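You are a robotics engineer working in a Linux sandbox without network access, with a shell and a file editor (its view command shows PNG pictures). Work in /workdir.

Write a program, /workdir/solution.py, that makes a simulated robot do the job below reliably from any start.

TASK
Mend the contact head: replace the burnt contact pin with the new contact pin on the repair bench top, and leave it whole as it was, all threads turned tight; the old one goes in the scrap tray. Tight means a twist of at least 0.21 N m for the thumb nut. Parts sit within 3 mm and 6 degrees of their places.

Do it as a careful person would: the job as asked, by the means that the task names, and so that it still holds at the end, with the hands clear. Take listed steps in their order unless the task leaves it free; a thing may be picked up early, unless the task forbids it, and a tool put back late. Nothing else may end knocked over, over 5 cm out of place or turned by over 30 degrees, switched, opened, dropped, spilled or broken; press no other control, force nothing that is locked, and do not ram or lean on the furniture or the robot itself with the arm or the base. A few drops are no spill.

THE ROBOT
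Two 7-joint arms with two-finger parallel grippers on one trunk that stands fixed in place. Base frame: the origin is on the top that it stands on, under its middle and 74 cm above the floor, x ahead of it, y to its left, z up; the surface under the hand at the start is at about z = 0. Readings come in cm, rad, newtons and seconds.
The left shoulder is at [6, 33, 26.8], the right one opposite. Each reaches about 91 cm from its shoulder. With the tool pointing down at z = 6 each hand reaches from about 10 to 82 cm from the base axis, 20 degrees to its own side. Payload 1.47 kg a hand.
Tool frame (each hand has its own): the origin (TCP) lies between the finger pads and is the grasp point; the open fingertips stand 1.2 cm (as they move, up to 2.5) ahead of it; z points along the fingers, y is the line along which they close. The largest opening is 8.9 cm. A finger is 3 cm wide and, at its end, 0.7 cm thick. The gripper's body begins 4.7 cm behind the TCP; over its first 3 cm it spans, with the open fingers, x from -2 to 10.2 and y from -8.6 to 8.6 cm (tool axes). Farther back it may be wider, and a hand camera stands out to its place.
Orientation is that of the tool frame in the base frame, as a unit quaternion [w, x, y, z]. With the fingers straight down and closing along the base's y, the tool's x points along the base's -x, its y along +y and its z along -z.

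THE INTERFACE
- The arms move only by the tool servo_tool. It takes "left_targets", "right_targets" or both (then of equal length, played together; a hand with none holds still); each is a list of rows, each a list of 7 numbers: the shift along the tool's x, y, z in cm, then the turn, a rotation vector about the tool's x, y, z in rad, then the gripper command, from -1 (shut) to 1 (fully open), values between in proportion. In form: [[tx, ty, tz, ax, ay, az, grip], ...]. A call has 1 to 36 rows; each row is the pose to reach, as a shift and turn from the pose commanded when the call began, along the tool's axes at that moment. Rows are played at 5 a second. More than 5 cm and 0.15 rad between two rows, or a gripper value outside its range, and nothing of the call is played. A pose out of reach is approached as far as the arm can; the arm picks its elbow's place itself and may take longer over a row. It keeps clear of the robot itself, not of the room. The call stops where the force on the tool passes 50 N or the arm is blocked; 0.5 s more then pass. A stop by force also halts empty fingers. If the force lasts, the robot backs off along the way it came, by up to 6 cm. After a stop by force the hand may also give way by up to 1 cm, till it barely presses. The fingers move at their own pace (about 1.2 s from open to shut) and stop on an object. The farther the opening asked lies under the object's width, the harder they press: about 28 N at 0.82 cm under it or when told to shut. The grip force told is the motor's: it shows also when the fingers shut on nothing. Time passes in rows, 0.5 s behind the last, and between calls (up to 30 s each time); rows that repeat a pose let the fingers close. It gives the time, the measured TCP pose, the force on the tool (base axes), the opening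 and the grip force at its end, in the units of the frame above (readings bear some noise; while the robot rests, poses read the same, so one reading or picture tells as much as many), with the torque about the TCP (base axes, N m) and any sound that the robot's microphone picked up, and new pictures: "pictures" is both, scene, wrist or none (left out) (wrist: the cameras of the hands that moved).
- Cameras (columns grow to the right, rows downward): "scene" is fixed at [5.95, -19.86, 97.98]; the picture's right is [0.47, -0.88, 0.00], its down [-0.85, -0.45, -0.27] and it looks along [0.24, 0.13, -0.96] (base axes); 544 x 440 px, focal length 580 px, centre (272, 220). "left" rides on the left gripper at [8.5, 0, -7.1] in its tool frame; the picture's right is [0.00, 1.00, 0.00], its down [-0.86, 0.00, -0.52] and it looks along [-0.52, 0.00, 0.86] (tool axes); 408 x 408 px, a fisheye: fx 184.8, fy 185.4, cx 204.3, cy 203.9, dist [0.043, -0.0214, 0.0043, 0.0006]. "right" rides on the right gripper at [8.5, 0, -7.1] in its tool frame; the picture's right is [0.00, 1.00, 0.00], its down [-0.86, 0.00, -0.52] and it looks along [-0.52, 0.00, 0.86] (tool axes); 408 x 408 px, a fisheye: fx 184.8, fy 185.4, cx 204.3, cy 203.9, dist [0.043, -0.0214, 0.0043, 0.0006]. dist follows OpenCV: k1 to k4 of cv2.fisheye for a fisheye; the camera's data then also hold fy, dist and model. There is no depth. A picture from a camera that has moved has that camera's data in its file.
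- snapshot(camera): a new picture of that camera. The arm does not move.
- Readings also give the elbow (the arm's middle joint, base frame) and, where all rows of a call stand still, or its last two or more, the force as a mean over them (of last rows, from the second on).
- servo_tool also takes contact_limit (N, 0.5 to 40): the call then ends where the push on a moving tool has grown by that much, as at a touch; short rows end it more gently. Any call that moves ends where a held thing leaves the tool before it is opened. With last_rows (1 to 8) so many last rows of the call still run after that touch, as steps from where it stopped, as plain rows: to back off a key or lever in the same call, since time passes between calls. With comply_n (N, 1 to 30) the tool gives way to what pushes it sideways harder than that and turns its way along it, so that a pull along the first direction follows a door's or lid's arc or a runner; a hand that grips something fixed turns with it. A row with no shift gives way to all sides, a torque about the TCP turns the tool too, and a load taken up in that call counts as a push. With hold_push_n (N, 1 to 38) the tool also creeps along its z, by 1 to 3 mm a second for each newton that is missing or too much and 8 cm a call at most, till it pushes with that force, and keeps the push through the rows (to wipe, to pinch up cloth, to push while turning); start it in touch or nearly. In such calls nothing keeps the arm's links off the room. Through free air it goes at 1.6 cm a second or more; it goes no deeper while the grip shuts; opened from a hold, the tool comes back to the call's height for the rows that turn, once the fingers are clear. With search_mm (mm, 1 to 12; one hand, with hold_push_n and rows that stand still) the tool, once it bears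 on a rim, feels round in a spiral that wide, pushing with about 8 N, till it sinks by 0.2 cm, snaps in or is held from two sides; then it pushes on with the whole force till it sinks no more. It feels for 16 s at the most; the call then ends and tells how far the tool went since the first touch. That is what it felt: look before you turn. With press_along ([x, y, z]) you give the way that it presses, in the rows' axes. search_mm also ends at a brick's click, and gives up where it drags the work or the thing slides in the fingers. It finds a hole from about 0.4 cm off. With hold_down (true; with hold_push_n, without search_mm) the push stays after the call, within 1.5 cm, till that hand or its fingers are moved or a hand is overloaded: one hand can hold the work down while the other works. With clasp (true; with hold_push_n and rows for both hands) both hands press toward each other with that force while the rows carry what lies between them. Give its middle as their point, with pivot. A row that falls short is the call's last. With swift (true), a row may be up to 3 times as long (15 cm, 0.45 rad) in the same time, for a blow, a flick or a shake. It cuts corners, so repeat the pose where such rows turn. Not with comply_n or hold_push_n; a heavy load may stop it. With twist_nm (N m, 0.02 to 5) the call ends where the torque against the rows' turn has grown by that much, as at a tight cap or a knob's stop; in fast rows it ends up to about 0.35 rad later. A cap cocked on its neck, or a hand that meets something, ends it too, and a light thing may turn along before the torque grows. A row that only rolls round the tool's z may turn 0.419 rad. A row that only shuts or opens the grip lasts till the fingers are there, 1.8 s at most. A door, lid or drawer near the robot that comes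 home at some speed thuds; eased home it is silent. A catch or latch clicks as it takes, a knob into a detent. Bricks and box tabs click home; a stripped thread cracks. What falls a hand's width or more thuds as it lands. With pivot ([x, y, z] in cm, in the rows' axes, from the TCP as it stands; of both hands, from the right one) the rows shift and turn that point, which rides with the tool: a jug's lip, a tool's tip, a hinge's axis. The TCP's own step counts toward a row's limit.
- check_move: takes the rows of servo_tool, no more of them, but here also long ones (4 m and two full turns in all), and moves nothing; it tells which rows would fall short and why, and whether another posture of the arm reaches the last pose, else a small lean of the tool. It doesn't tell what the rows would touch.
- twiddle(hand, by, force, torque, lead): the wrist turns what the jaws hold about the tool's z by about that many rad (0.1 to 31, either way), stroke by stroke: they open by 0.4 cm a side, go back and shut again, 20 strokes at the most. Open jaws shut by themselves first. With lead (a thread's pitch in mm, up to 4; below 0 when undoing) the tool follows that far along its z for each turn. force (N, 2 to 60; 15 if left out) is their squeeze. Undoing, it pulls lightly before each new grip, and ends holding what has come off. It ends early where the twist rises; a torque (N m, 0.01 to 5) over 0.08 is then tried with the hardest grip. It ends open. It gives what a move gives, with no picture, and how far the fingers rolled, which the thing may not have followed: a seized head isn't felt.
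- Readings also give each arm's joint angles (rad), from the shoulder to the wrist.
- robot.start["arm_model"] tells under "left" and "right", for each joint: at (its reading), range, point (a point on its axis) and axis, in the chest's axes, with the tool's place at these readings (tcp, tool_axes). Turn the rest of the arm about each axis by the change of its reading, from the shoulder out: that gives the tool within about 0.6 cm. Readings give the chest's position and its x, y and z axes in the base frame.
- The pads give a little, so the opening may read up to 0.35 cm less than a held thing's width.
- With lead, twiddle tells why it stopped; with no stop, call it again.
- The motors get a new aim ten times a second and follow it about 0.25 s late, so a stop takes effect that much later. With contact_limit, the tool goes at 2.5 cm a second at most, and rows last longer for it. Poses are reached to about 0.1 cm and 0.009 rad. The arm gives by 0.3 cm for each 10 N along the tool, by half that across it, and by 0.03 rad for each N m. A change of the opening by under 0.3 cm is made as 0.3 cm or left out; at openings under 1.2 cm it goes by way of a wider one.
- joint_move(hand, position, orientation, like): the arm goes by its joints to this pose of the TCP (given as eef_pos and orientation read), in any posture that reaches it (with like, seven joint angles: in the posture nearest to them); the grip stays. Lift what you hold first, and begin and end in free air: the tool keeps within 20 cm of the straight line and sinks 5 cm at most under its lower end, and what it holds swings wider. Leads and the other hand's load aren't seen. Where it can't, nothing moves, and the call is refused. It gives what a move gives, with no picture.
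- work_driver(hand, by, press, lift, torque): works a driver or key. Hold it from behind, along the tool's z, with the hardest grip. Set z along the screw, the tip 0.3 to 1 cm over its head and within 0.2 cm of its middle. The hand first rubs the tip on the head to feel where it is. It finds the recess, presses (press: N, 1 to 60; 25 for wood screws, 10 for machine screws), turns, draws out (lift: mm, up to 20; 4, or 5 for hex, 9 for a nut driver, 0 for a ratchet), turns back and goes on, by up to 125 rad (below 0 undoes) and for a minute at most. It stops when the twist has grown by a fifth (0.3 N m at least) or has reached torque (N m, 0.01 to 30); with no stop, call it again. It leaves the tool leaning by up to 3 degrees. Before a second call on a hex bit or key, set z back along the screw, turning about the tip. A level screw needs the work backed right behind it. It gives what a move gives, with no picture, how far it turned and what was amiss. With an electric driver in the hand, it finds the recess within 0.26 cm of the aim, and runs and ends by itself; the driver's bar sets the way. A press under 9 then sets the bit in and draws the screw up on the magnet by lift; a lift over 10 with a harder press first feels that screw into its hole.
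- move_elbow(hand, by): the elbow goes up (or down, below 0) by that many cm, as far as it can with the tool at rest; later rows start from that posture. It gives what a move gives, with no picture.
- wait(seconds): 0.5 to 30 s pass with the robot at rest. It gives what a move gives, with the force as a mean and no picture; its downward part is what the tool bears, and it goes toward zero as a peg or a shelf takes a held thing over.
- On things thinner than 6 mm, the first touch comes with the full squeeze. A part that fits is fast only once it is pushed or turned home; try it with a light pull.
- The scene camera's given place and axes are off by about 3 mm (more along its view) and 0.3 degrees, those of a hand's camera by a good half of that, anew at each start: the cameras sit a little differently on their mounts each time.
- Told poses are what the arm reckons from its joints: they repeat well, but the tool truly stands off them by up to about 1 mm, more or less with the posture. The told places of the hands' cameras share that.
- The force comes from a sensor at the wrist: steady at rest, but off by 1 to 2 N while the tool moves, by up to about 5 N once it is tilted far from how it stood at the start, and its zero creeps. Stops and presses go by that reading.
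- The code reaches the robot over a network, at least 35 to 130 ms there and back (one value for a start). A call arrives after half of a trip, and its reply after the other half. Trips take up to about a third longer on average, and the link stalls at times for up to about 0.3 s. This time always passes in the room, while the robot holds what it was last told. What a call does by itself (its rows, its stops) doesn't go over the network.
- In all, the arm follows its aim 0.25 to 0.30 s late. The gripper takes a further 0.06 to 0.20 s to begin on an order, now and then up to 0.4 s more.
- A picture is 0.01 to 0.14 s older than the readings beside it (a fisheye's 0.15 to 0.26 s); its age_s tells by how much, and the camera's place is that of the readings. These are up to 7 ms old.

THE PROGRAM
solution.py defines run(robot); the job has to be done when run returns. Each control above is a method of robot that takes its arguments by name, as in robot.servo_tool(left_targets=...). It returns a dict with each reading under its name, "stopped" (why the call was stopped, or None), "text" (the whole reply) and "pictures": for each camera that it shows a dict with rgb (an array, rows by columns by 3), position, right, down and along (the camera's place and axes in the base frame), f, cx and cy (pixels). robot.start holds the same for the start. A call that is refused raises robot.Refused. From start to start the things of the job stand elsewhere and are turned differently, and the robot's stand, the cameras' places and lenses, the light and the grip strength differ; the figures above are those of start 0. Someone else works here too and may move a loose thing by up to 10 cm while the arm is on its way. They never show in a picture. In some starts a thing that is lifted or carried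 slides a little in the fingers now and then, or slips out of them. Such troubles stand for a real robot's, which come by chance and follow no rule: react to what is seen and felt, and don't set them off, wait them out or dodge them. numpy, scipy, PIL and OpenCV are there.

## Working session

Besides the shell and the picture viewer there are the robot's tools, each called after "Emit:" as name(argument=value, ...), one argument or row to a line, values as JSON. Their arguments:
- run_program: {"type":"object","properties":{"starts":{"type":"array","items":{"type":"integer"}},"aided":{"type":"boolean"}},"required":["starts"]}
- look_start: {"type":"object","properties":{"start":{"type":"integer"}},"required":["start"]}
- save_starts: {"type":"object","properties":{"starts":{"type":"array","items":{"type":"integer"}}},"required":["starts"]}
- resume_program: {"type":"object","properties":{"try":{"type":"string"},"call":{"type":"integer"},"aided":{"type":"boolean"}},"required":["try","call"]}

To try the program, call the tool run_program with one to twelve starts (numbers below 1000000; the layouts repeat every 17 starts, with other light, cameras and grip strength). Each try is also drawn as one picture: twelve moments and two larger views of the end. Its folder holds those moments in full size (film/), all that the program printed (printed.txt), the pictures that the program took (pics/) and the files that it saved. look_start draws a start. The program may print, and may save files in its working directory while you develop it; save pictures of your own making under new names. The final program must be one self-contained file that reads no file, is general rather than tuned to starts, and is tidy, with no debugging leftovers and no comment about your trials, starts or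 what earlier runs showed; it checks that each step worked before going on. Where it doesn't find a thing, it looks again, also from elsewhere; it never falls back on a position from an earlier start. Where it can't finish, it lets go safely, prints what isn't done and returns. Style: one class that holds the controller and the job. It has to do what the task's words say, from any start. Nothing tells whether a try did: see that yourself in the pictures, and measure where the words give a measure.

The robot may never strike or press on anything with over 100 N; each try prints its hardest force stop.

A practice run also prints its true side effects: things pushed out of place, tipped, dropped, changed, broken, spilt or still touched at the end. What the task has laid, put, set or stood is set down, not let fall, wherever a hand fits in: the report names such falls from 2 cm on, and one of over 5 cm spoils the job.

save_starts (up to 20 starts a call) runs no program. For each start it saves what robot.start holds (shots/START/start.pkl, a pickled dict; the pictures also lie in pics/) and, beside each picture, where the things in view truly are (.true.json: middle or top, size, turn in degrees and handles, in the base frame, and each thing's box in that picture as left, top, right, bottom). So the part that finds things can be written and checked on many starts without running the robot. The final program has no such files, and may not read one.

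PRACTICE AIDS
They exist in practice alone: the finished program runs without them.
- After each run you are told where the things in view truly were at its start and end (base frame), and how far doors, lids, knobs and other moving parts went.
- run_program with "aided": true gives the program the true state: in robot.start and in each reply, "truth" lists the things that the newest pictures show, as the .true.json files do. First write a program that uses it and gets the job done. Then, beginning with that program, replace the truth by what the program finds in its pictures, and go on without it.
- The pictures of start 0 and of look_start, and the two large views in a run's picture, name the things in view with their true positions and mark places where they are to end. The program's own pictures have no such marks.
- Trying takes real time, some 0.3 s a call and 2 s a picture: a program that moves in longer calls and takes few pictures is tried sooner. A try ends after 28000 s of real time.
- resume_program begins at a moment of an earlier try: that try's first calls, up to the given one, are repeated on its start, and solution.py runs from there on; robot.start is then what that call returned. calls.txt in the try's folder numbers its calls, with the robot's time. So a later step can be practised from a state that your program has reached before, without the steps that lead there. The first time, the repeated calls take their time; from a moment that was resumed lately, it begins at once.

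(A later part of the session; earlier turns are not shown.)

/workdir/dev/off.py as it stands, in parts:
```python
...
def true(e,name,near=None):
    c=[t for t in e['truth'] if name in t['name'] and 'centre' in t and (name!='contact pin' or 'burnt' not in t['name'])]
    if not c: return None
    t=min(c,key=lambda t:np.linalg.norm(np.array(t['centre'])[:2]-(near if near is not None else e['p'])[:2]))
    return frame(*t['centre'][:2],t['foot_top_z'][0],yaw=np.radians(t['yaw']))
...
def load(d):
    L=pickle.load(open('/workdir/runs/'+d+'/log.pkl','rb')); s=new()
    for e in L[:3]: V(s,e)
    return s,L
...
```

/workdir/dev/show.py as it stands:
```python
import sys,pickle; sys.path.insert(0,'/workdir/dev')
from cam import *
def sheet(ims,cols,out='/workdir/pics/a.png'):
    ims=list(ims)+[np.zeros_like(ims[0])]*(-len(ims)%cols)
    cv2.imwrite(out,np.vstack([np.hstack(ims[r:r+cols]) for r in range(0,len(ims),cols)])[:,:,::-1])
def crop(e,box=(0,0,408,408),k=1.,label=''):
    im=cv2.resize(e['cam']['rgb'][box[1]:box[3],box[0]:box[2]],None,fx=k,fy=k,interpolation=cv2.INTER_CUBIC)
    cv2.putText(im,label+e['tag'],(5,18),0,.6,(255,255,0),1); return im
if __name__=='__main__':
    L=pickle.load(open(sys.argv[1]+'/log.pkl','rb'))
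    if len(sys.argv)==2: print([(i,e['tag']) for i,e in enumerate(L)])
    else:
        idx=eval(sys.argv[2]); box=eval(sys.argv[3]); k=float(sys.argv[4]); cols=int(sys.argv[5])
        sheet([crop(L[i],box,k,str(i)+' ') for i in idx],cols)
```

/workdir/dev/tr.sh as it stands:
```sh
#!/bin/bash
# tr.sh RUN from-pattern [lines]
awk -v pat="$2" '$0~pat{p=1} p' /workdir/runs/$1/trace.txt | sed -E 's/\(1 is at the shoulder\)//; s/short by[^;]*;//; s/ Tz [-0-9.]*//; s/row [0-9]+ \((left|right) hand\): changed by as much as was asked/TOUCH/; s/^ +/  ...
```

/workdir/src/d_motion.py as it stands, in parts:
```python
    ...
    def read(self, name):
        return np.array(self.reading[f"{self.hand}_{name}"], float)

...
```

Emit:
run_program(
  starts=[0,2,3,4,5,6,7,8,9,11,15,16],
  aided=true,
)

```text
start 0: the program ran to its end; ended at 971 s after 649 calls; force stops 0; side effects: none; picture: runs/026_start0/film.png
truly, at the start (base frame, cm): contact pin middle [24.0, -15.8, 6.3], turned -45.0 degrees; contact pin middle [26.0, -17.8, 6.3], turned -45.0 degrees; contact pin middle [45.5, -11.5, 3.1], turned -67.0 degrees; guide bar middle [26.0, -17.8, 6.1], turned -45.0 degrees; clamp bar middle [26.0, -17.8, 7.0], turned -45.0 degrees; thumb nut middle [20.6, -12.4, 8.1], turned -45.0 degrees; thumb nut middle [31.4, -23.2, 8.1], turned -45.0 degrees; burnt contact pin middle [28.0, -19.8, 6.3], turned -45.0 degrees; scrap tray top [19.0, 4.8, 0.4], turned -45.0 degrees; leaflet middle [55.3, 3.8, 13.3], turned -49.0 degrees; contact head body middle [26.0, -17.8, 4.6], turned -45.0 degrees; scrap tray middle [19.0, 4.8, 1.3], turned -45.0 degrees
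truly, at the end (base frame, cm): contact pin middle [24.1, -15.8, 6.3], turned -45.0 degrees; contact pin middle [26.1, -17.8, 6.3], turned -45.0 degrees; contact pin middle [28.0, -19.7, 6.3], turned -90.0 degrees; guide bar middle [26.1, -17.7, 6.1], turned -45.0 degrees; clamp bar middle [26.1, -17.8, 7.0], turned -46.0 degrees; thumb nut middle [20.7, -12.4, 8.1], turned 26.0 degrees; thumb nut middle [31.4, -23.2, 8.1], turned 119.0 degrees; burnt contact pin middle [19.0, 4.9, 3.5], turned 0.0 degrees; scrap tray top [19.0, 4.8, 0.4], turned -45.0 degrees; contact head body middle [26.1, -17.8, 4.6], turned -45.0 degrees; scrap tray middle [19.0, 4.8, 1.3], turned -45.0 degrees; leaflet middle [55.3, 3.8, 13.3], turned -49.0 degrees
injected drop guide bar step 6 [48.87, -29.39, 14.58]
the guide bar slipped out of the fingers; trying again
injected drop nut step 8 [34.35, -25.48, 14.61]
the nut slipped out of the fingers; trying again
the contact head is mended
calls 649 checks 121 pics 91 clock 970.5 real 1212

start 2: the program ran to its end; ended at 943 s after 585 calls; force stops 0; side effects: none; picture: runs/026_start2/film.png
truly, at the start (base frame, cm): contact pin middle [20.8, 16.8, 6.3], turned -90.0 degrees; contact pin middle [20.8, 14.0, 6.3], turned -90.0 degrees; contact pin middle [19.0, -16.0, 3.1], turned 9.0 degrees; guide bar middle [20.8, 14.0, 6.1], turned -90.0 degrees; clamp bar middle [20.8, 14.0, 7.0], turned -90.0 degrees; thumb nut middle [20.8, 21.6, 8.1], turned -90.0 degrees; thumb nut middle [20.8, 6.4, 8.1], turned -90.0 degrees; burnt contact pin middle [20.8, 11.2, 6.3], turned -90.0 degrees; scrap tray top [31.8, 35.0, 0.4], turned -90.0 degrees; leaflet middle [56.1, 21.9, 13.3], turned -91.0 degrees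; scrap tray middle [31.8, 35.0, 1.3], turned -90.0 degrees; contact head body middle [20.8, 14.0, 4.6], turned -90.0 degrees
truly, at the end (base frame, cm): contact pin middle [20.8, 16.9, 6.3], turned -90.0 degrees; contact pin middle [20.8, 14.1, 6.3], turned -90.0 degrees; contact pin middle [20.8, 11.3, 6.3], turned 44.0 degrees; guide bar middle [20.9, 14.1, 6.1], turned -90.0 degrees; clamp bar middle [20.9, 14.1, 7.0], turned -90.0 degrees; thumb nut middle [20.8, 21.7, 8.1], turned 1.0 degrees; thumb nut middle [20.8, 6.5, 8.1], turned 121.0 degrees; burnt contact pin middle [29.8, 34.1, 1.2], turned 135.0 degrees; scrap tray top [31.9, 35.3, 0.4], turned -89.0 degrees; contact head body middle [20.8, 14.1, 4.6], turned -90.0 degrees; scrap tray middle [31.9, 35.3, 1.3], turned -89.0 degrees; leaflet middle [56.1, 21.9, 13.3], turned -91.0 degrees
injected drop burnt pin step 4 [31.98, 32.66, 18.11]
the burnt pin slipped out of the fingers; trying again
injected drop nut step 8 [22.22, -2.26, 14.65]
the nut slipped out of the fingers; trying again
the contact head is mended
calls 585 checks 110 pics 76 clock 942.6 real 1217

start 3: the program ran to its end; ended at 1046 s after 678 calls; force stops 0; side effects: none; picture: runs/026_start3/film.png
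truly, at the start (base frame, cm): contact pin middle [20.8, 16.8, 6.3], turned -90.0 degrees; contact pin middle [20.8, 14.0, 6.3], turned -90.0 degrees; contact pin middle [20.1, -9.5, 3.1], turned 131.0 degrees; guide bar middle [20.8, 14.0, 6.1], turned -90.0 degrees; clamp bar middle [20.8, 14.0, 7.0], turned -90.0 degrees; thumb nut middle [20.8, 21.6, 8.1], turned -90.0 degrees; thumb nut middle [20.8, 6.4, 8.1], turned -90.0 degrees; burnt contact pin middle [20.8, 11.2, 6.3], turned -90.0 degrees; scrap tray top [31.8, 35.0, 0.4], turned -90.0 degrees; leaflet middle [51.5, 16.1, 13.3], turned -98.0 degrees; contact head body middle [20.8, 14.0, 4.6], turned -90.0 degrees; scrap tray middle [31.8, 35.0, 1.3], turned -90.0 degrees
truly, at the end (base frame, cm): contact pin middle [20.8, 16.7, 6.3], turned -90.0 degrees; contact pin middle [20.8, 14.0, 6.3], turned -90.0 degrees; contact pin middle [20.8, 11.1, 6.3], turned 154.0 degrees; guide bar middle [20.8, 13.9, 6.1], turned -90.0 degrees; clamp bar middle [20.8, 13.9, 7.0], turned -90.0 degrees; thumb nut middle [20.8, 21.6, 8.1], turned 57.0 degrees; thumb nut middle [20.8, 6.4, 8.1], turned -7.0 degrees; burnt contact pin middle [31.9, 34.9, 3.5], turned -45.0 degrees; scrap tray top [31.8, 35.0, 0.4], turned -90.0 degrees; contact head body middle [20.8, 14.0, 4.6], turned -90.0 degrees; scrap tray middle [31.8, 35.0, 1.3], turned -90.0 degrees; leaflet middle [51.5, 16.1, 13.3], turned -98.0 degrees
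injected drop clamp bar step 2 [24.71, -1.25, 14.7]
the clamp bar slipped out of the fingers; trying again
injected drop nut step 9 [23.63, 20.59, 14.64]
the nut slipped out of the fingers; trying again
the contact head is mended
calls 678 checks 124 pics 97 clock 1046.0 real 1288

start 4: the program ran to its end; ended at 1107 s after 731 calls; force stops 0; side effects: none; picture: runs/026_start4/film.png
truly, at the start (base frame, cm): contact pin middle [26.6, 18.4, 6.3], turned -135.0 degrees; contact pin middle [24.6, 16.4, 6.3], turned -135.0 degrees; contact pin middle [18.8, -14.6, 3.1], turned -23.0 degrees; guide bar middle [24.6, 16.4, 6.1], turned -135.0 degrees; clamp bar middle [24.6, 16.4, 7.0], turned -135.0 degrees; thumb nut middle [30.0, 21.8, 8.1], turned -135.0 degrees; thumb nut middle [19.2, 11.0, 8.1], turned -135.0 degrees; burnt contact pin middle [22.6, 14.4, 6.3], turned -135.0 degrees; scrap tray top [47.2, 23.5, 0.4], turned -135.0 degrees; leaflet middle [54.8, 1.4, 13.3], turned -147.0 degrees; scrap tray middle [47.2, 23.5, 1.3], turned -135.0 degrees; contact head body middle [24.6, 16.4, 4.6], turned -135.0 degrees
truly, at the end (base frame, cm): contact pin middle [26.6, 18.4, 6.3], turned -135.0 degrees; contact pin middle [24.6, 16.4, 6.3], turned -135.0 degrees; contact pin middle [22.7, 14.4, 6.3], turned -46.0 degrees; guide bar middle [24.7, 16.4, 6.1], turned -135.0 degrees; clamp bar middle [24.7, 16.4, 7.0], turned -135.0 degrees; thumb nut middle [30.0, 21.8, 8.1], turned 59.0 degrees; thumb nut middle [19.2, 11.0, 8.1], turned 18.0 degrees; burnt contact pin middle [47.3, 23.4, 3.5], turned -112.0 degrees; scrap tray top [47.3, 23.5, 0.4], turned -135.0 degrees; contact head body middle [24.6, 16.4, 4.6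], turned -135.0 degrees; scrap tray middle [47.3, 23.5, 1.3], turned -135.0 degrees; leaflet middle [54.8, 1.4, 13.3], turned -147.0 degrees
injected drop nut step 1 [36.12, 27.84, 14.8]
the nut slipped out of the fingers; trying again
injected drop nut step 9 [34.2, 34.76, 6.41]
the nut slipped out of the fingers; trying again
something is in the way; trying again
something is in the way; trying again
the contact head is mended
calls 731 checks 174 pics 86 clock 1106.8 real 1301

start 5: the program ran to its end; ended at 1237 s after 815 calls; force stops 0; side effects: none; picture: runs/026_start5/film.png
truly, at the start (base frame, cm): contact pin middle [24.0, -15.8, 6.3], turned -45.0 degrees; contact pin middle [26.0, -17.8, 6.3], turned -45.0 degrees; contact pin middle [40.8, -25.9, 3.1], turned -115.0 degrees; guide bar middle [26.0, -17.8, 6.1], turned -45.0 degrees; clamp bar middle [26.0, -17.8, 7.0], turned -45.0 degrees; thumb nut middle [20.6, -12.4, 8.1], turned -45.0 degrees; thumb nut middle [31.4, -23.2, 8.1], turned -45.0 degrees; burnt contact pin middle [28.0, -19.8, 6.3], turned -45.0 degrees; scrap tray top [19.0, 4.8, 0.4], turned -45.0 degrees; leaflet middle [54.2, -1.0, 13.3], turned -53.0 degrees; contact head body middle [26.0, -17.8, 4.6], turned -45.0 degrees; scrap tray middle [19.0, 4.8, 1.3], turned -45.0 degrees
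truly, at the end (base frame, cm): contact pin middle [24.1, -16.2, 6.3], turned -45.0 degrees; contact pin middle [26.1, -18.2, 6.3], turned -45.0 degrees; contact pin middle [28.1, -20.2, 6.3], turned -115.0 degrees; guide bar middle [26.1, -18.1, 6.1], turned -45.0 degrees; clamp bar middle [26.1, -18.1, 7.0], turned -45.0 degrees; thumb nut middle [20.7, -12.8, 8.1], turned 0.0 degrees; thumb nut middle [31.4, -23.6, 8.1], turned -112.0 degrees; burnt contact pin middle [18.9, 4.8, 3.5], turned 0.0 degrees; scrap tray top [18.9, 4.9, 0.4], turned -45.0 degrees; contact head body middle [26.1, -18.2, 4.6], turned -45.0 degrees; scrap tray middle [18.9, 4.9, 1.3], turned -45.0 degrees; leaflet middle [54.2, -1.0, 13.3], turned -53.0 degrees
injected drop nut step 1 [29.77, -3.68, 6.39]
the nut slipped out of the fingers; trying again
the fingers met something over the nut; trying again
something lies under the nut; trying again
the guide bar slipped out of the fingers; trying again
injected drop nut step 9 [33.1, -4.04, 15.81]
the nut slipped out of the fingers; trying again
the contact head is mended
calls 815 checks 163 pics 105 clock 1237.1 real 1450

start 6: the program ran to its end; ended at 971 s after 668 calls; force stops 0; side effects: none; picture: runs/026_start6/film.png
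truly, at the start (base frame, cm): contact pin middle [20.8, 16.8, 6.3], turned -90.0 degrees; contact pin middle [20.8, 14.0, 6.3], turned -90.0 degrees; contact pin middle [31.1, 17.6, 3.1], turned 174.0 degrees; guide bar middle [20.8, 14.0, 6.1], turned -90.0 degrees; clamp bar middle [20.8, 14.0, 7.0], turned -90.0 degrees; thumb nut middle [20.8, 21.6, 8.1], turned -90.0 degrees; thumb nut middle [20.8, 6.4, 8.1], turned -90.0 degrees; burnt contact pin middle [20.8, 11.2, 6.3], turned -90.0 degrees; scrap tray top [31.8, 35.0, 0.4], turned -90.0 degrees; leaflet middle [54.5, 5.5, 13.3], turned -81.0 degrees; scrap tray middle [31.8, 35.0, 1.3], turned -90.0 degrees; contact head body middle [20.8, 14.0, 4.6], turned -90.0 degrees
truly, at the end (base frame, cm): contact pin middle [20.7, 16.8, 6.3], turned -90.0 degrees; contact pin middle [20.7, 14.0, 6.3], turned -90.0 degrees; contact pin middle [20.8, 11.2, 6.3], turned -118.0 degrees; guide bar middle [38.6, -4.1, 0.5], turned -79.0 degrees; clamp bar middle [23.2, -14.8, 0.4], turned 140.0 degrees; thumb nut middle [34.2, 11.1, 0.8], turned -119.0 degrees; thumb nut middle [22.2, -2.7, 0.8], turned -121.0 degrees; burnt contact pin middle [31.8, 34.9, 3.5], turned -23.0 degrees; scrap tray top [31.8, 35.0, 0.4], turned -90.0 degrees; leaflet middle [54.5, 5.5, 13.3], turned -81.0 degrees; contact head body middle [20.7, 14.0, 4.6], turned -90.0 degrees; scrap tray middle [31.8, 35.0, 1.3], turned -90.0 degrees
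injected drop clamp bar step 2 [22.07, -13.07, 14.69]
the clamp bar slipped out of the fingers; trying again
injected drop new pin step 5 [20.79, 11.24, 17.8]
the new pin slipped out of the fingers; trying again
the fingers met something over the guide bar; trying again
the guide bar does not stay in one place; trying again
the guide bar does not stay in one place; trying again
the guide bar does not stay in one place; trying again
the guide bar does not stay in one place; trying again
the guide bar does not stay in one place; trying again
the guide bar does not stay in one place; trying again
the fingers met something over the guide bar; trying again
stopped: the guide bar cannot be handled
not done: fit the guide bar; fit the clamp bar; screw the nut tight; screw the nut tight
calls 668 checks 156 pics 91 clock 970.6 real 1022

start 7: the program ran to its end; ended at 944 s after 594 calls; force stops 0; side effects: none; picture: runs/026_start7/film.png
truly, at the start (base frame, cm): contact pin middle [17.0, -8.8, 6.3], turned -45.0 degrees; contact pin middle [18.9, -10.8, 6.3], turned -45.0 degrees; contact pin middle [33.0, -20.2, 3.1], turned 129.0 degrees; guide bar middle [18.9, -10.8, 6.1], turned -45.0 degrees; clamp bar middle [18.9, -10.8, 7.0], turned -45.0 degrees; thumb nut middle [13.6, -5.4, 8.1], turned -45.0 degrees; thumb nut middle [24.3, -16.1, 8.1], turned -45.0 degrees; burnt contact pin middle [20.9, -12.7, 6.3], turned -45.0 degrees; scrap tray top [11.9, 11.9, 0.4], turned -45.0 degrees; leaflet middle [44.1, 5.7, 13.3], turned -51.0 degrees; contact head body middle [18.9, -10.8, 4.6], turned -45.0 degrees
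truly, at the end (base frame, cm): contact pin middle [17.0, -8.9, 6.3], turned -45.0 degrees; contact pin middle [19.0, -10.9, 6.3], turned -46.0 degrees; contact pin middle [21.0, -12.9, 6.3], turned 151.0 degrees; guide bar middle [19.0, -10.8, 6.1], turned -45.0 degrees; clamp bar middle [18.9, -10.8, 7.0], turned -45.0 degrees; thumb nut middle [13.6, -5.5, 8.1], turned -91.0 degrees; thumb nut middle [24.3, -16.2, 8.1], turned -51.0 degrees; burnt contact pin middle [11.7, 11.9, 3.5], turned -23.0 degrees; scrap tray top [11.9, 11.9, 0.4], turned -45.0 degrees; contact head body middle [19.0, -10.9, 4.6], turned -45.0 degrees; scrap tray middle [11.9, 11.9, 1.3], turned -45.0 degrees; leaflet middle [44.1, 5.7, 13.3], turned -51.0 degrees
injected drop nut step 0 [36.47, -26.86, 14.73]
the nut slipped out of the fingers; trying again
injected drop guide bar step 3 [33.84, -34.48, 14.68]
the guide bar slipped out of the fingers; trying again
the contact head is mended
calls 594 checks 111 pics 78 clock 943.5 real 1176

start 8: the program ran to its end; ended at 922 s after 605 calls; force stops 0; side effects: none; picture: runs/026_start8/film.png
truly, at the start (base frame, cm): contact pin middle [15.8, 11.8, 6.3], turned -90.0 degrees; contact pin middle [15.8, 9.0, 6.3], turned -90.0 degrees; contact pin middle [23.5, -22.7, 3.1], turned 78.0 degrees; guide bar middle [15.8, 9.0, 6.1], turned -90.0 degrees; clamp bar middle [15.8, 9.0, 7.0], turned -90.0 degrees; thumb nut middle [15.8, 16.6, 8.1], turned -90.0 degrees; thumb nut middle [15.8, 1.4, 8.1], turned -90.0 degrees; burnt contact pin middle [15.8, 6.2, 6.3], turned -90.0 degrees; scrap tray top [26.8, 30.0, 0.4], turned -90.0 degrees; leaflet middle [52.1, 1.2, 13.3], turned -90.0 degrees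; scrap tray middle [26.8, 30.0, 1.3], turned -90.0 degrees; contact head body middle [15.8, 9.0, 4.6], turned -90.0 degrees
truly, at the end (base frame, cm): contact pin middle [15.8, 12.0, 6.3], turned -90.0 degrees; contact pin middle [15.8, 9.2, 6.3], turned -90.0 degrees; contact pin middle [15.8, 6.3, 6.3], turned 78.0 degrees; guide bar middle [15.7, 9.2, 6.1], turned -90.0 degrees; clamp bar middle [15.8, 9.1, 7.0], turned -90.0 degrees; thumb nut middle [15.7, 16.8, 8.1], turned -12.0 degrees; thumb nut middle [15.7, 1.6, 8.1], turned -91.0 degrees; burnt contact pin middle [26.9, 30.0, 3.5], turned -22.0 degrees; scrap tray top [26.8, 30.0, 0.4], turned -90.0 degrees; contact head body middle [15.7, 9.2, 4.6], turned -90.0 degrees; scrap tray middle [26.8, 30.0, 1.3], turned -90.0 degrees; leaflet middle [52.1, 1.2, 13.3], turned -90.0 degrees
injected drop guide bar step 3 [25.01, 12.9, 14.64]
the guide bar slipped out of the fingers; trying again
injected drop clamp bar step 7 [22.47, -1.75, 14.57]
the clamp bar slipped out of the fingers; trying again
the contact head is mended
calls 605 checks 113 pics 81 clock 922.3 real 1153

start 9: the program ran to its end; ended at 1059 s after 656 calls; force stops 0; side effects: none; picture: runs/026_start9/film.png
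truly, at the start (base frame, cm): contact pin middle [24.0, -15.8, 6.3], turned -45.0 degrees; contact pin middle [26.0, -17.8, 6.3], turned -45.0 degrees; contact pin middle [38.7, -12.2, 3.1], turned -84.0 degrees; guide bar middle [26.0, -17.8, 6.1], turned -45.0 degrees; clamp bar middle [26.0, -17.8, 7.0], turned -45.0 degrees; thumb nut middle [20.6, -12.4, 8.1], turned -45.0 degrees; thumb nut middle [31.4, -23.2, 8.1], turned -45.0 degrees; burnt contact pin middle [28.0, -19.8, 6.3], turned -45.0 degrees; scrap tray top [19.0, 4.8, 0.4], turned -45.0 degrees; leaflet middle [50.1, 2.4, 13.3], turned -47.0 degrees; contact head body middle [26.0, -17.8, 4.6], turned -45.0 degrees; scrap tray middle [19.0, 4.8, 1.3], turned -45.0 degrees
truly, at the end (base frame, cm): contact pin middle [24.0, -15.8, 6.3], turned -45.0 degrees; contact pin middle [26.0, -17.7, 6.3], turned -45.0 degrees; contact pin middle [28.0, -19.7, 6.3], turned -155.0 degrees; guide bar middle [26.0, -17.7, 6.1], turned -45.0 degrees; clamp bar middle [26.0, -17.8, 7.0], turned -44.0 degrees; thumb nut middle [20.6, -12.4, 8.1], turned 165.0 degrees; thumb nut middle [31.4, -23.1, 8.1], turned -17.0 degrees; burnt contact pin middle [19.0, 5.0, 3.5], turned 0.0 degrees; scrap tray top [19.0, 4.8, 0.4], turned -45.0 degrees; contact head body middle [26.0, -17.8, 4.6], turned -45.0 degrees; scrap tray middle [19.0, 4.8, 1.3], turned -45.0 degrees; leaflet middle [50.1, 2.4, 13.3], turned -47.0 degrees
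injected drop new pin step 5 [36.04, -14.03, 17.75]
the new pin slipped out of the fingers; trying again
something lies under the new pin; trying again
injected drop nut step 9 [29.74, -5.35, 14.65]
the nut slipped out of the fingers; trying again
the contact head is mended
calls 656 checks 109 pics 90 clock 1058.7 real 1293

start 11: the program ran to its end; ended at 1039 s after 671 calls; force stops 0; side effects: none; picture: runs/026_start11/film.png
truly, at the start (base frame, cm): contact pin middle [17.0, -8.8, 6.3], turned -45.0 degrees; contact pin middle [19.0, -10.7, 6.3], turned -45.0 degrees; contact pin middle [29.2, -25.1, 3.1], turned -7.0 degrees; guide bar middle [19.0, -10.7, 6.1], turned -45.0 degrees; clamp bar middle [19.0, -10.7, 7.0], turned -45.0 degrees; thumb nut middle [13.6, -5.4, 8.1], turned -45.0 degrees; thumb nut middle [24.3, -16.1, 8.1], turned -45.0 degrees; burnt contact pin middle [20.9, -12.7, 6.3], turned -45.0 degrees; scrap tray top [11.9, 11.9, 0.4], turned -45.0 degrees; leaflet middle [43.6, 0.0, 13.3], turned -31.0 degrees; contact head body middle [19.0, -10.7, 4.6], turned -45.0 degrees
truly, at the end (base frame, cm): contact pin middle [16.9, -8.8, 6.3], turned -45.0 degrees; contact pin middle [18.8, -10.8, 6.3], turned -45.0 degrees; contact pin middle [20.8, -12.7, 6.3], turned -160.0 degrees; guide bar middle [18.9, -10.7, 6.1], turned -45.0 degrees; clamp bar middle [18.9, -10.7, 7.0], turned -45.0 degrees; thumb nut middle [13.5, -5.4, 8.1], turned 40.0 degrees; thumb nut middle [24.2, -16.2, 8.1], turned -89.0 degrees; burnt contact pin middle [11.8, 11.9, 3.5], turned -23.0 degrees; scrap tray top [11.9, 11.9, 0.4], turned -45.0 degrees; contact head body middle [18.8, -10.8, 4.6], turned -45.0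 degrees; leaflet middle [43.6, 0.0, 13.3], turned -31.0 degrees; scrap tray middle [11.9, 11.9, 1.3], turned -45.0 degrees
injected drop new pin step 5 [20.95, -12.76, 17.8]
the new pin slipped out of the fingers; trying again
injected drop nut step 8 [26.87, -17.61, 14.58]
the nut slipped out of the fingers; trying again
the contact head is mended
calls 671 checks 122 pics 95 clock 1039.5 real 1317

start 15: the program ran to its end; ended at 944 s after 594 calls; force stops 0; side effects: none; picture: runs/026_start15/film.png
truly, at the start (base frame, cm): contact pin middle [20.8, -3.2, 6.3], turned -90.0 degrees; contact pin middle [20.8, -6.0, 6.3], turned -90.0 degrees; contact pin middle [10.7, -13.5, 3.1], turned -143.0 degrees; guide bar middle [20.8, -6.0, 6.1], turned -90.0 degrees; clamp bar middle [20.8, -6.0, 7.0], turned -90.0 degrees; thumb nut middle [20.8, 1.6, 8.1], turned -90.0 degrees; thumb nut middle [20.8, -13.6, 8.1], turned -90.0 degrees; burnt contact pin middle [20.8, -8.8, 6.3], turned -90.0 degrees; scrap tray top [34.1, -12.9, 0.4], turned 91.0 degrees; leaflet middle [54.4, -11.0, 13.3], turned -89.0 degrees; scrap tray middle [34.1, -12.9, 1.3], turned 91.0 degrees; contact head body middle [20.8, -6.0, 4.6], turned -90.0 degrees
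truly, at the end (base frame, cm): contact pin middle [20.8, -3.3, 6.3], turned -90.0 degrees; contact pin middle [20.8, -6.1, 6.3], turned -90.0 degrees; contact pin middle [20.8, -8.9, 6.3], turned -165.0 degrees; guide bar middle [20.8, -6.2, 6.1], turned -90.0 degrees; clamp bar middle [20.9, -6.1, 7.0], turned -90.0 degrees; thumb nut middle [20.8, 1.5, 8.1], turned 12.0 degrees; thumb nut middle [20.8, -13.7, 8.1], turned -37.0 degrees; burnt contact pin middle [34.2, -12.8, 3.5], turned -112.0 degrees; scrap tray top [34.1, -12.9, 0.4], turned 91.0 degrees; contact head body middle [20.8, -6.1, 4.6], turned -90.0 degrees; scrap tray middle [34.1, -12.9, 1.3], turned 91.0 degrees; leaflet middle [54.4, -11.0, 13.3], turned -89.0 degrees
injected drop nut step 0 [34.35, 1.34, 7.86]
the nut slipped out of the fingers; trying again
injected drop nut step 1 [23.8, 10.46, 14.73]
the nut slipped out of the fingers; trying again
the contact head is mended
calls 594 checks 111 pics 78 clock 943.9 real 1160

start 16: the program ran to its end; ended at 1086 s after 729 calls; force stops 0; side effects: none; picture: runs/026_start16/film.png
truly, at the start (base frame, cm): contact pin middle [20.8, -3.2, 6.3], turned -90.0 degrees; contact pin middle [20.8, -6.0, 6.3], turned -90.0 degrees; contact pin middle [27.8, -36.6, 3.1], turned 114.0 degrees; guide bar middle [20.8, -6.0, 6.1], turned -90.0 degrees; clamp bar middle [20.8, -6.0, 7.0], turned -90.0 degrees; thumb nut middle [20.8, 1.6, 8.1], turned -90.0 degrees; thumb nut middle [20.8, -13.6, 8.1], turned -90.0 degrees; burnt contact pin middle [20.8, -8.8, 6.3], turned -90.0 degrees; scrap tray top [36.6, -12.7, 0.4], turned -117.0 degrees; leaflet middle [56.9, -0.7, 13.3], turned -92.0 degrees; scrap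 tray middle [36.6, -12.7, 1.3], turned -117.0 degrees; contact head body middle [20.8, -6.0, 4.6], turned -90.0 degrees
truly, at the end (base frame, cm): contact pin middle [20.8, -3.2, 6.3], turned -90.0 degrees; contact pin middle [20.8, -6.0, 6.3], turned -90.0 degrees; contact pin middle [20.8, -8.8, 6.3], turned -178.0 degrees; guide bar middle [20.8, -5.9, 6.1], turned -90.0 degrees; clamp bar middle [20.8, -6.0, 7.0], turned -90.0 degrees; thumb nut middle [20.8, 1.6, 8.1], turned -154.0 degrees; thumb nut middle [20.8, -13.6, 8.1], turned -3.0 degrees; burnt contact pin middle [36.7, -12.7, 3.5], turned -112.0 degrees; scrap tray top [36.6, -12.7, 0.4], turned -117.0 degrees; contact head body middle [20.8, -6.0, 4.6], turned -90.0 degrees; scrap tray middle [36.6, -12.7, 1.3], turned -117.0 degrees; leaflet middle [56.9, -0.7, 13.3], turned -92.0 degrees
injected drop clamp bar step 2 [32.97, 13.69, 14.52]
the clamp bar slipped out of the fingers; trying again
injected drop nut step 9 [20.97, 1.7, 14.66]
the nut slipped out of the fingers; trying again
the contact head is mended
calls 729 checks 168 pics 91 clock 1085.8 real 1325
```

```bash
cd /workdir && cat > dev/endstate.py <<'E'
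import sys,pickle,glob
for d in sorted(glob.glob('/workdir/runs/%s_start*'%sys.argv[1]),key=lambda d:int(d.split('start')[1])):
    L=pickle.load(open(d+'/log.pkl','rb')); o={}
    for e in L[-3:]:
        for t in e['truth']:
            if 'centre' in t and any(k in t['name'] for k in('nut','bar','pin')): o[(t['name'][:5],tuple(round(x) for x in t['centre'][:2]))]=(t['tilt'],t['foot_top_z'][0])
    print(d.split('/')[-1],' '.join('%s:%s/%s'%(k[0],*v) for k,v in o.items()))
E
python3 dev/endstate.py 026; dev/tr.sh 026_start6 "INJECTED DROP new pin" 400 | awk '/> carry guide/{p=1} p' | head -70 | cut -c1-150
```

```text
026_start0 conta:0/3.2 conta:0/3.2 conta:0/3.2 guide:0/5.6 clamp:0/6.6 thumb:0/7.4 thumb:0/7.4 burnt:0/0.4
026_start2 conta:0/3.2 conta:0/3.2 conta:0/3.2 guide:0/5.6 clamp:0/6.6 thumb:0/7.4 thumb:0/7.4 burnt:95/-0.3
026_start3 conta:0/3.2 conta:0/3.2 conta:0/3.2 guide:0/5.6 clamp:180/6.6 thumb:0/7.4 thumb:0/7.4 burnt:0/0.4
026_start4 conta:0/3.2 conta:0/3.2 conta:0/3.2 guide:0/5.6 clamp:0/6.6 thumb:0/7.4 thumb:0/7.4 burnt:0/0.4
026_start5 conta:0/3.2 conta:0/3.2 conta:0/3.2 guide:0/5.6 clamp:0/6.6 thumb:0/7.4 thumb:0/7.4 burnt:0/0.4
026_start6 conta:0/3.2 conta:0/3.2 conta:0/3.2 guide:0/0.0 clamp:0/0.0 thumb:0/0.0 thumb:0/0.0 burnt:0/0.4
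026_start7 conta:0/3.2 conta:0/3.2 conta:0/3.2 guide:0/5.6 clamp:0/6.6 thumb:0/7.4 thumb:0/7.4 burnt:0/0.4
026_start8 conta:0/3.2 conta:0/3.2 conta:0/3.2 guide:0/5.6 clamp:0/6.6 thumb:0/7.4 thumb:0/7.4 burnt:0/0.4
026_start9 conta:0/3.2 conta:0/3.2 conta:0/3.2 guide:0/5.6 clamp:0/6.6 thumb:0/7.4 thumb:0/7.4 burnt:0/0.4
026_start11 conta:0/3.2 conta:0/3.2 conta:0/3.2 guide:0/5.6 clamp:0/6.6 thumb:0/7.4 thumb:0/7.4 burnt:0/0.4
026_start15 conta:0/3.2 conta:0/3.2 conta:0/3.2 guide:0/5.6 clamp:0/6.6 thumb:0/7.4 thumb:0/7.4 burnt:0/0.4
026_start16 conta:0/3.2 conta:0/3.2 conta:0/3.2 guide:0/5.6 clamp:0/6.6 thumb:0/7.4 thumb:0/7.4 burnt:0/0.4
> carry guide bar
 > reach_round guide bar
 grasp [ 0.49  0.   -6.  ] heading -79 cost 4.7 False awk 1.2
 #389 611 servo 15 [37.24, 2.75, 14.89] F [-0.9, -0.8, 0.9] gap 4.88 0.1 J5-7 -0.4 0.3 -0.49 
 #390 612 servo 1 [37.29, 2.75, 14.9] F [-0.8, -0.7, 1.2] gap 4.88 0.0 J5-7 -0.4 0.3 -0.49 
 #392 PIC 48
 fit guide bar [38.61 -4.16 -0.02|yaw 101.1 tilt 0.0] 0.96
 fit guide bar [38.61 -4.16 -0.02|yaw 101.1 tilt 0.0] 0.96
 fit guide bar [37.49 1.49 0.01|yaw 101.5 tilt 0.0] 0.50
 fit guide bar [39.72 -9.78 0.00|yaw 100.6 tilt 0.0] 0.46
 #393 618 servo 20 [37.39, 2.72, 5.15] F [-0.5, -0.4, 1.3] gap 4.88 0.2 J5-7 -0.3 -0.0 -0.60 
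 #395 PIC 49
 fit guide bar [38.58 -4.09 -0.09|yaw 101.1 tilt 0.0] 0.96
 fit guide bar [38.58 -4.09 -0.09|yaw 101.1 tilt 0.0] 0.96
 fit guide bar [37.61 0.85 -0.01|yaw 101.1 tilt 0.0] 0.54
 fit guide bar [39.66 -9.56 -0.02|yaw 101.0 tilt 0.0] 0.47
 #396 621 servo 1 [37.27, 2.65, 4.85] F [-0.9, -0.8, 0.9] gap 4.88 0.0 J5-7 -0.3 -0.0 -0.61 
 #397 622 servo 5 [37.25, 2.6, 2.68] F [-0.9, -0.5, 0.8] gap 4.88 0.0 J5-7 -0.3 -0.1 -0.63 
 #398 624 servo 4 [37.28, 2.62, 2.66] F [-1.1, -0.7, 1.9] gap 4.88 0.3 J5-7 -0.3 -0.1 -0.63  TOUCH
 !! the fingers met something over the guide bar
 #399 625 servo 3 [37.27, 2.63, 2.66] F [-1.1, -0.7, 1.8] gap 4.88 0.1 J5-7 -0.3 -0.1 -0.63 
 #400 627 servo 5 [37.29, 2.64, 14.86] F [-0.7, -0.6, 0.7] gap 4.88 0.0 J5-7 -0.4 0.3 -0.50 
 > seek guide bar
 #401 627 servo 1 [37.31, 2.66, 15.35] F [-0.8, -0.4, 0.8] gap 4.88 0.1 J5-7 -0.4 0.3 -0.49 
 #402 629 servo 4 [37.34, 2.55, 15.41] F [-0.8, -0.9, 1.0] gap 4.88 0.0 J5-7 -0.1 0.9 -0.52 
 #405 634 servo 17 [38.63, -4.04, 16.9] F [-0.3, -0.6, 1.0] gap 4.88 0.2 J5-7 -0.6 1.1 -1.89 
 #406 634 servo 1 [38.61, -4.13, 17.03] F [-0.2, -0.3, 0.5] gap 4.88 0.2 J5-7 -0.6 1.1 -1.89 
 #408 PIC 50
 #411 640 servo 15 [35.3, 2.06, 17.02] F [-0.1, -0.5, 1.0] gap 4.88 0.1 J5-7 -0.3 0.9 -0.58 
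 #412 640 servo 1 [35.31, 2.08, 17.01] F [-0.2, -0.7, 0.8] gap 4.88 0.1 J5-7 -0.3 0.9 -0.58 
 #414 PIC 51
 #417 646 servo 15 [32.08, 8.28, 17.01] F [-0.4, -0.4, 0.7] gap 4.88 0.0 J5-7 -0.3 1.0 1.04 
 #418 647 servo 1 [32.07, 8.28, 17.01] F [-0.5, -0.6, 0.7] gap 4.88 0.0 J5-7 -0.3 1.0 1.04 
 #420 PIC 52
 #423 652 servo 14 [35.3, 2.08, 16.95] F [-0.2, -0.3, 0.9] gap 4.88 0.1 J5-7 -0.0 0.9 2.39 
 #424 653 servo 1 [35.29, 2.1, 16.95] F [-0.3, -0.2, 0.7] gap 4.88 0.0 J5-7 -0.0 0.9 2.38 
 #426 PIC 53
 fit nut [22.19 -2.75 -0.02|yaw 57.0 tilt 0.0] 0.98
 fit nut [34.05 11.02 -0.04|yaw 85.6 tilt 0.0] 0.95
 located [38.57 -4.07 -0.12|yaw 101.1 tilt 0.0]
 > reach_round guide bar
 grasp [-0.49  0.   -8.  ] heading -79 cost 5.2 False awk 1.8
 #429 668 servo 24 [37.28, 3.0, 14.96] F [-0.2, -0.5, 1.3] gap 4.88 0.1 J5-7 -0.0 0.9 -0.60 
 #430 669 servo 4 [37.12, 2.96, 14.82] F [-0.3, -0.6, 0.6] gap 4.88 0.1 J5-7 0.0 1.4 -0.59 
 #431 670 servo 1 [37.17, 2.89, 14.85] F [-0.1, -0.6, 0.6] gap 4.88 0.1 J5-7 0.0 1.4 -0.60 
 #433 PIC 54
 fit guide bar [38.63 -4.00 0.00|yaw 101.1 tilt 0.0] 0.96
 fit guide bar [38.09 -1.25 0.00|yaw 101.1 tilt 0.0] 0.64
 fit guide bar [37.15 3.63 0.02|yaw 101.0 tilt 0.0] 0.44
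 fit guide bar [39.17 -6.75 0.00|yaw 100.9 tilt 0.0] 0.79
 grasp [ 0.  0. -2.] heading -79 cost 1.3 True awk 4.0
 #436 675 servo 14 [37.82, 0.69, 14.83] F [-0.4, -0.5, 1.1] gap 4.88 0.0 J5-7 0.1 0.9 -0.62 
 #437 676 servo 1 [37.69, 0.74, 14.48] F [-0.4, -0.7, 0.8] gap 4.88 0.1 J5-7 0.1 0.9 -0.62 
 #439 PIC 55
 fit guide bar [38.09 -1.33 0.00|yaw 101.0 tilt 0.0] 0.57
 fit guide bar [38.62 -4.06 0.00|yaw 101.0 tilt 0.0] 0.89
 fit guide bar [37.54 1.52 0.00|yaw 101.0 tilt 0.0] 0.47
 fit guide bar [39.69 -9.61 -0.00|yaw 100.7 tilt 0.0] 0.42
 grasp [-0.49  0.   -8.  ] heading -79 cost 5.2 False awk 1.8
 #442 682 servo 14 [37.3, 2.98, 14.87] F [-0.1, -0.5, 0.7] gap 4.88 0.1 J5-7 0.0 1.4 -0.61 
 #443 683 servo 1 [37.29, 2.98, 14.88] F [-0.2, -0.5, 0.8] gap 4.88 0.1 J5-7 0.0 1.4 -0.61 
 #445 PIC 56
 fit guide bar [38.62 -3.98 0.00|yaw 101.0 tilt 0.0] 0.94
 fit guide bar [38.08 -1.23 0.00|yaw 100.9 tilt 0.0] 0.65
 fit guide bar [36.99 4.44 0.01|yaw 100.9 tilt 0.0] 0.42
 fit guide bar [39.16 -6.73 0.00|yaw 101.1 tilt 0.0] 0.76
 grasp [ 0.  0. -2.] heading -79 cost 1.3 True awk 3.9
 #448 689 servo 14 [37.7, 0.73, 14.88] F [-0.4, -0.7, 0.7] gap 4.88 0.0 J5-7 0.1 0.9 -0.64 
 #449 690 servo 1 [37.67, 0.66, 14.49] F [-0.2, -0.5, 1.1] gap 4.88 0.1 J5-7 0.1 0.9 -0.64 
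 #451 PIC 57
```

```bash
cd /workdir && cat > /tmp/v.py <<'E'
exec(open('/workdir/dev/off.py').read())
ims=[]
for run in ('026_start3','026_start2'):
    s,L=load(run)
    for nm in ('clamp','guide'):
        idx=[i for i,e in enumerate(L) if e['tag'].startswith('reach') and (t:=true(e,nm)) is not None and np.linalg.norm(t[:2,3]-e['p'][:2])<3 and e['p'][2]<6]
        e=L[idx[-1]]; print(run,nm,idx,[x['tilt'] for x in e['truth'] if nm in x['name']])
        ims.append(cv2.resize(e['cam']['rgb'][20:260,124:284],None,fx=3,fy=3,interpolation=cv2.INTER_CUBIC))
sheet(ims,4)
E
python3 /tmp/v.py
```

```text
026_start3 clamp [21, 52] [180]
026_start3 guide [41] [0]
026_start2 clamp [49] [0]
026_start2 guide [42] [0]
```

View /workdir/pics/a.png

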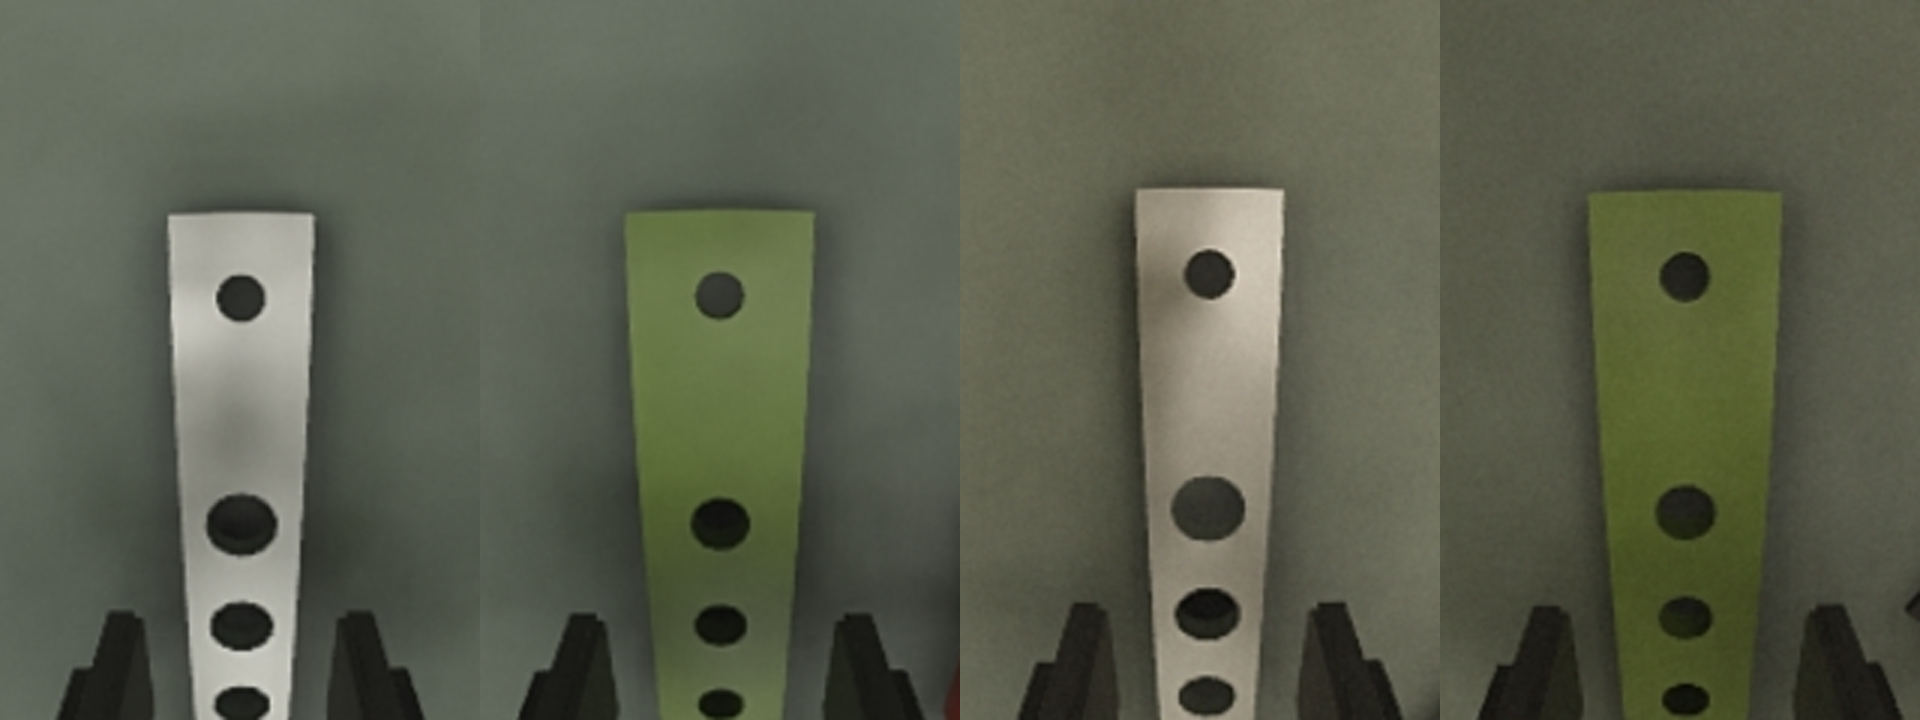

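```bash
cd /workdir && f(){ dev/tr.sh $1 "$2" 600 "fit \|PIC\|checks\| servo 1 " | grep -B${4:-9} -A2 "$3" | cut -c1-140 | head -${5:-30}; echo ------; }; f 026_start9 "INJECTED DROP new pin" "lies under" 14; f 026_start5 "INJECTED" "!! \(the fingers\|something\)" 9 32; f 026_start4 "INJECTED" "!! something" 9 26
```

```text
 grasp [-0.49  1.    0.  ] heading -104 cost 2.5 False awk 1.1
 #260 435 servo 8 [37.37, -16.92, 14.9] F [0.1, 0.0, 0.0] gap 2.68 0.1 J5-7 0.9 0.8 1.41 
 #264 442 servo 19 [37.38, -16.88, 5.83] F [0.4, 0.1, 0.2] gap 2.68 0.0 J5-7 1.2 0.5 1.07 
 #268 445 servo 4 [37.43, -16.74, 3.59] F [-0.1, 0.0, 0.3] gap 2.68 0.0 J5-7 1.3 0.4 0.94 
 #269 447 servo 3 [37.39, -16.79, 2.98] F [0.1, 0.1, 0.1] gap 2.68 0.1 J5-7 1.4 0.4 0.90 
 #270 448 servo 3 [37.44, -16.79, 3.12] F [-0.4, 0.1, 3.8] gap 1.16 28.1 J5-7 1.4 0.4 0.90 
 > draw_off new pin
 #271 456 servo 34 [37.39, -16.78, 13.13] F [0.0, 0.1, -0.5] gap 1.16 27.2 J5-7 1.0 0.7 1.37 
 > park new pin
 #274 471 servo 26 [38.83, -13.77, 16.37] F [0.0, 0.0, -0.4] gap 1.16 27.5 J5-7 0.0 0.9 -0.55 
 #275 473 servo 9 [38.8, -13.77, 16.3] F [0.0, -0.1, -0.6] gap 1.16 27.7 J5-7 0.9 -0.5 -2.14 
 #276 478 servo 18 [38.98, -13.79, 7.76] F [1.9, -1.0, -0.1] gap 1.16 27.4 J5-7 0.6 -0.6 -2.33 
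 #277 478 servo 28 [38.98, -13.78, 7.79] F [0.7, -0.7, 0.1] gap 1.16 28.0 J5-7 0.6 -0.6 -2.33  TOUCH
 #278 480 servo 29 [38.98, -13.78, 7.57] F [1.4, -1.3, 0.5] gap 1.16 27.4 J5-7 0.6 -0.6 -2.33  TOUCH
 !! something lies under the new pin
 #279 481 servo 4 [39.01, -13.75, 16.31] F [0.2, 0.0, -0.2] gap 1.16 27.3 J5-7 0.9 -0.4 -2.08 
 > park new pin
------
 #150 257 servo 15 [29.93, -3.72, 17.0] F [-0.2, 0.6, 0.3] gap 4.52 0.0 J5-7 0.1 0.9 0.75 
 #156 262 servo 14 [29.87, -3.68, 17.05] F [-0.1, 0.7, 0.1] gap 4.52 0.1 J5-7 0.1 0.9 2.25 
 located [31.00 -8.36 1.50|yaw -139.5 tilt 180.0]
 > reach_round nut
 grasp [ 1.08 -1.    0.  ] heading -68 cost 9.1 False awk 0.6
 #162 272 servo 13 [30.47, -6.95, 14.51] F [0.0, 0.5, -0.1] gap 4.52 0.1 J5-7 -0.7 1.8 2.81 
 #166 278 servo 19 [30.47, -7.02, 5.19] F [-0.1, 0.5, -0.1] gap 4.52 0.1 J5-7 -0.8 1.7 2.93 
 #170 282 servo 4 [30.43, -6.96, 3.3] F [0.3, 0.6, 0.3] gap 4.52 0.1 J5-7 -0.8 1.6 2.96 
 #171 283 servo 4 [30.39, -6.86, 3.16] F [0.1, 0.3, 1.2] gap 4.52 0.1 J5-7 -0.8 1.6 2.96  TOUCH
 !! the fingers met something over the nut
 #172 284 servo 3 [30.45, -6.93, 3.16] F [0.1, 0.5, 1.1] gap 4.52 0.0 J5-7 -0.8 1.6 2.97 
 #173 286 servo 5 [30.26, -6.88, 14.53] F [0.2, 0.7, -0.3] gap 4.52 0.0 J5-7 -0.7 1.8 2.80 
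--
 #211 330 servo 3 [31.67, -8.01, 2.67] F [0.2, 0.6, 0.1] gap 4.52 0.1 J5-7 -0.0 0.4 0.39 
 #212 332 servo 3 [31.64, -8.02, 2.66] F [0.1, 0.6, 0.3] gap 3.0 27.7 J5-7 -0.0 0.4 0.39 
 > draw_off nut
 #213 334 servo 5 [31.7, -8.01, 4.14] F [0.3, 0.6, -0.4] gap 3.0 28.2 J5-7 -0.0 0.5 0.39 
 > park nut
 #216 348 servo 32 [33.13, -5.07, 15.11] F [-0.4, 0.7, -0.3] gap 3.0 27.8 J5-7 -2.0 0.8 2.66 
 #217 353 servo 21 [33.23, -4.94, 4.78] F [0.3, 3.9, -0.2] gap 3.0 28.4 J5-7 -2.2 1.1 2.96 
 #218 354 servo 17 [33.27, -4.95, 4.74] F [3.0, 3.3, 1.0] gap 3.0 28.4 J5-7 -2.2 1.1 2.97  TOUCH
 #219 355 servo 17 [33.18, -4.98, 4.69] F [-1.3, 1.5, -0.5] gap 3.0 28.2 J5-7 -2.2 1.1 2.97  TOUCH
 !! something lies under the nut
 #220 356 servo 5 [33.16, -5.17, 15.15] F [0.0, 0.3, -0.7] gap 3.0 27.7 J5-7 -2.0 0.8 2.64 
 > park nut
------
 #559 862 servo 14 [37.04, 35.5, 16.99] F [0.2, 0.4, 0.0] gap 4.23 0.0 J5-7 0.2 1.0 -1.00 
 #565 868 servo 15 [36.98, 35.47, 17.03] F [0.1, 0.4, 0.1] gap 4.23 0.0 J5-7 0.5 1.0 0.41 
 #571 874 servo 14 [37.01, 35.48, 16.96] F [-0.1, 0.3, 0.0] gap 4.23 0.1 J5-7 0.7 1.2 1.75 
 located [36.94 35.51 1.47|yaw -175.3 tilt 90.0]
 > reach_round nut
 grasp [0.49 0.   0.  ] heading 5 cost 3.9 False awk 0.3
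 #577 883 servo 20 [35.39, 35.4, 14.83] F [0.0, 0.5, -0.3] gap 4.55 0.1 J5-7 0.4 0.9 -0.30 
 #578 885 servo 4 [35.43, 35.34, 14.96] F [-0.2, 0.4, -0.1] gap 4.55 0.1 J5-7 0.6 0.5 -0.35 
 #582 888 servo 16 [35.37, 35.35, 14.77] F [0.2, 0.3, 0.0] gap 4.55 0.1 J5-7 0.6 0.5 -0.35 
 !! something is in the way
 #583 889 servo 3 [35.38, 35.35, 14.79] F [0.1, 0.3, 0.0] gap 4.55 0.0 J5-7 0.6 0.5 -0.35 
 > reach_round nut
 #586 892 servo 4 [35.39, 35.4, 15.77] F [0.3, 0.5, 0.0] gap 4.55 0.1 J5-7 0.3 1.0 -0.24 
 grasp [0.49 0.   0.  ] heading 5 cost 3.9 False awk 1.8
 #598 896 servo 6 [35.31, 35.4, 14.87] F [0.0, 0.7, 0.0] gap 4.55 0.0 J5-7 0.6 0.5 -0.33 
 #602 899 servo 16 [35.35, 35.39, 14.64] F [0.1, 0.2, 0.2] gap 4.55 0.0 J5-7 0.6 0.4 -0.34 
 !! something is in the way
 #603 900 servo 3 [35.36, 35.39, 14.66] F [0.2, 0.3, 0.2] gap 4.55 0.2 J5-7 0.6 0.4 -0.34 
 > reach_round nut
------
```

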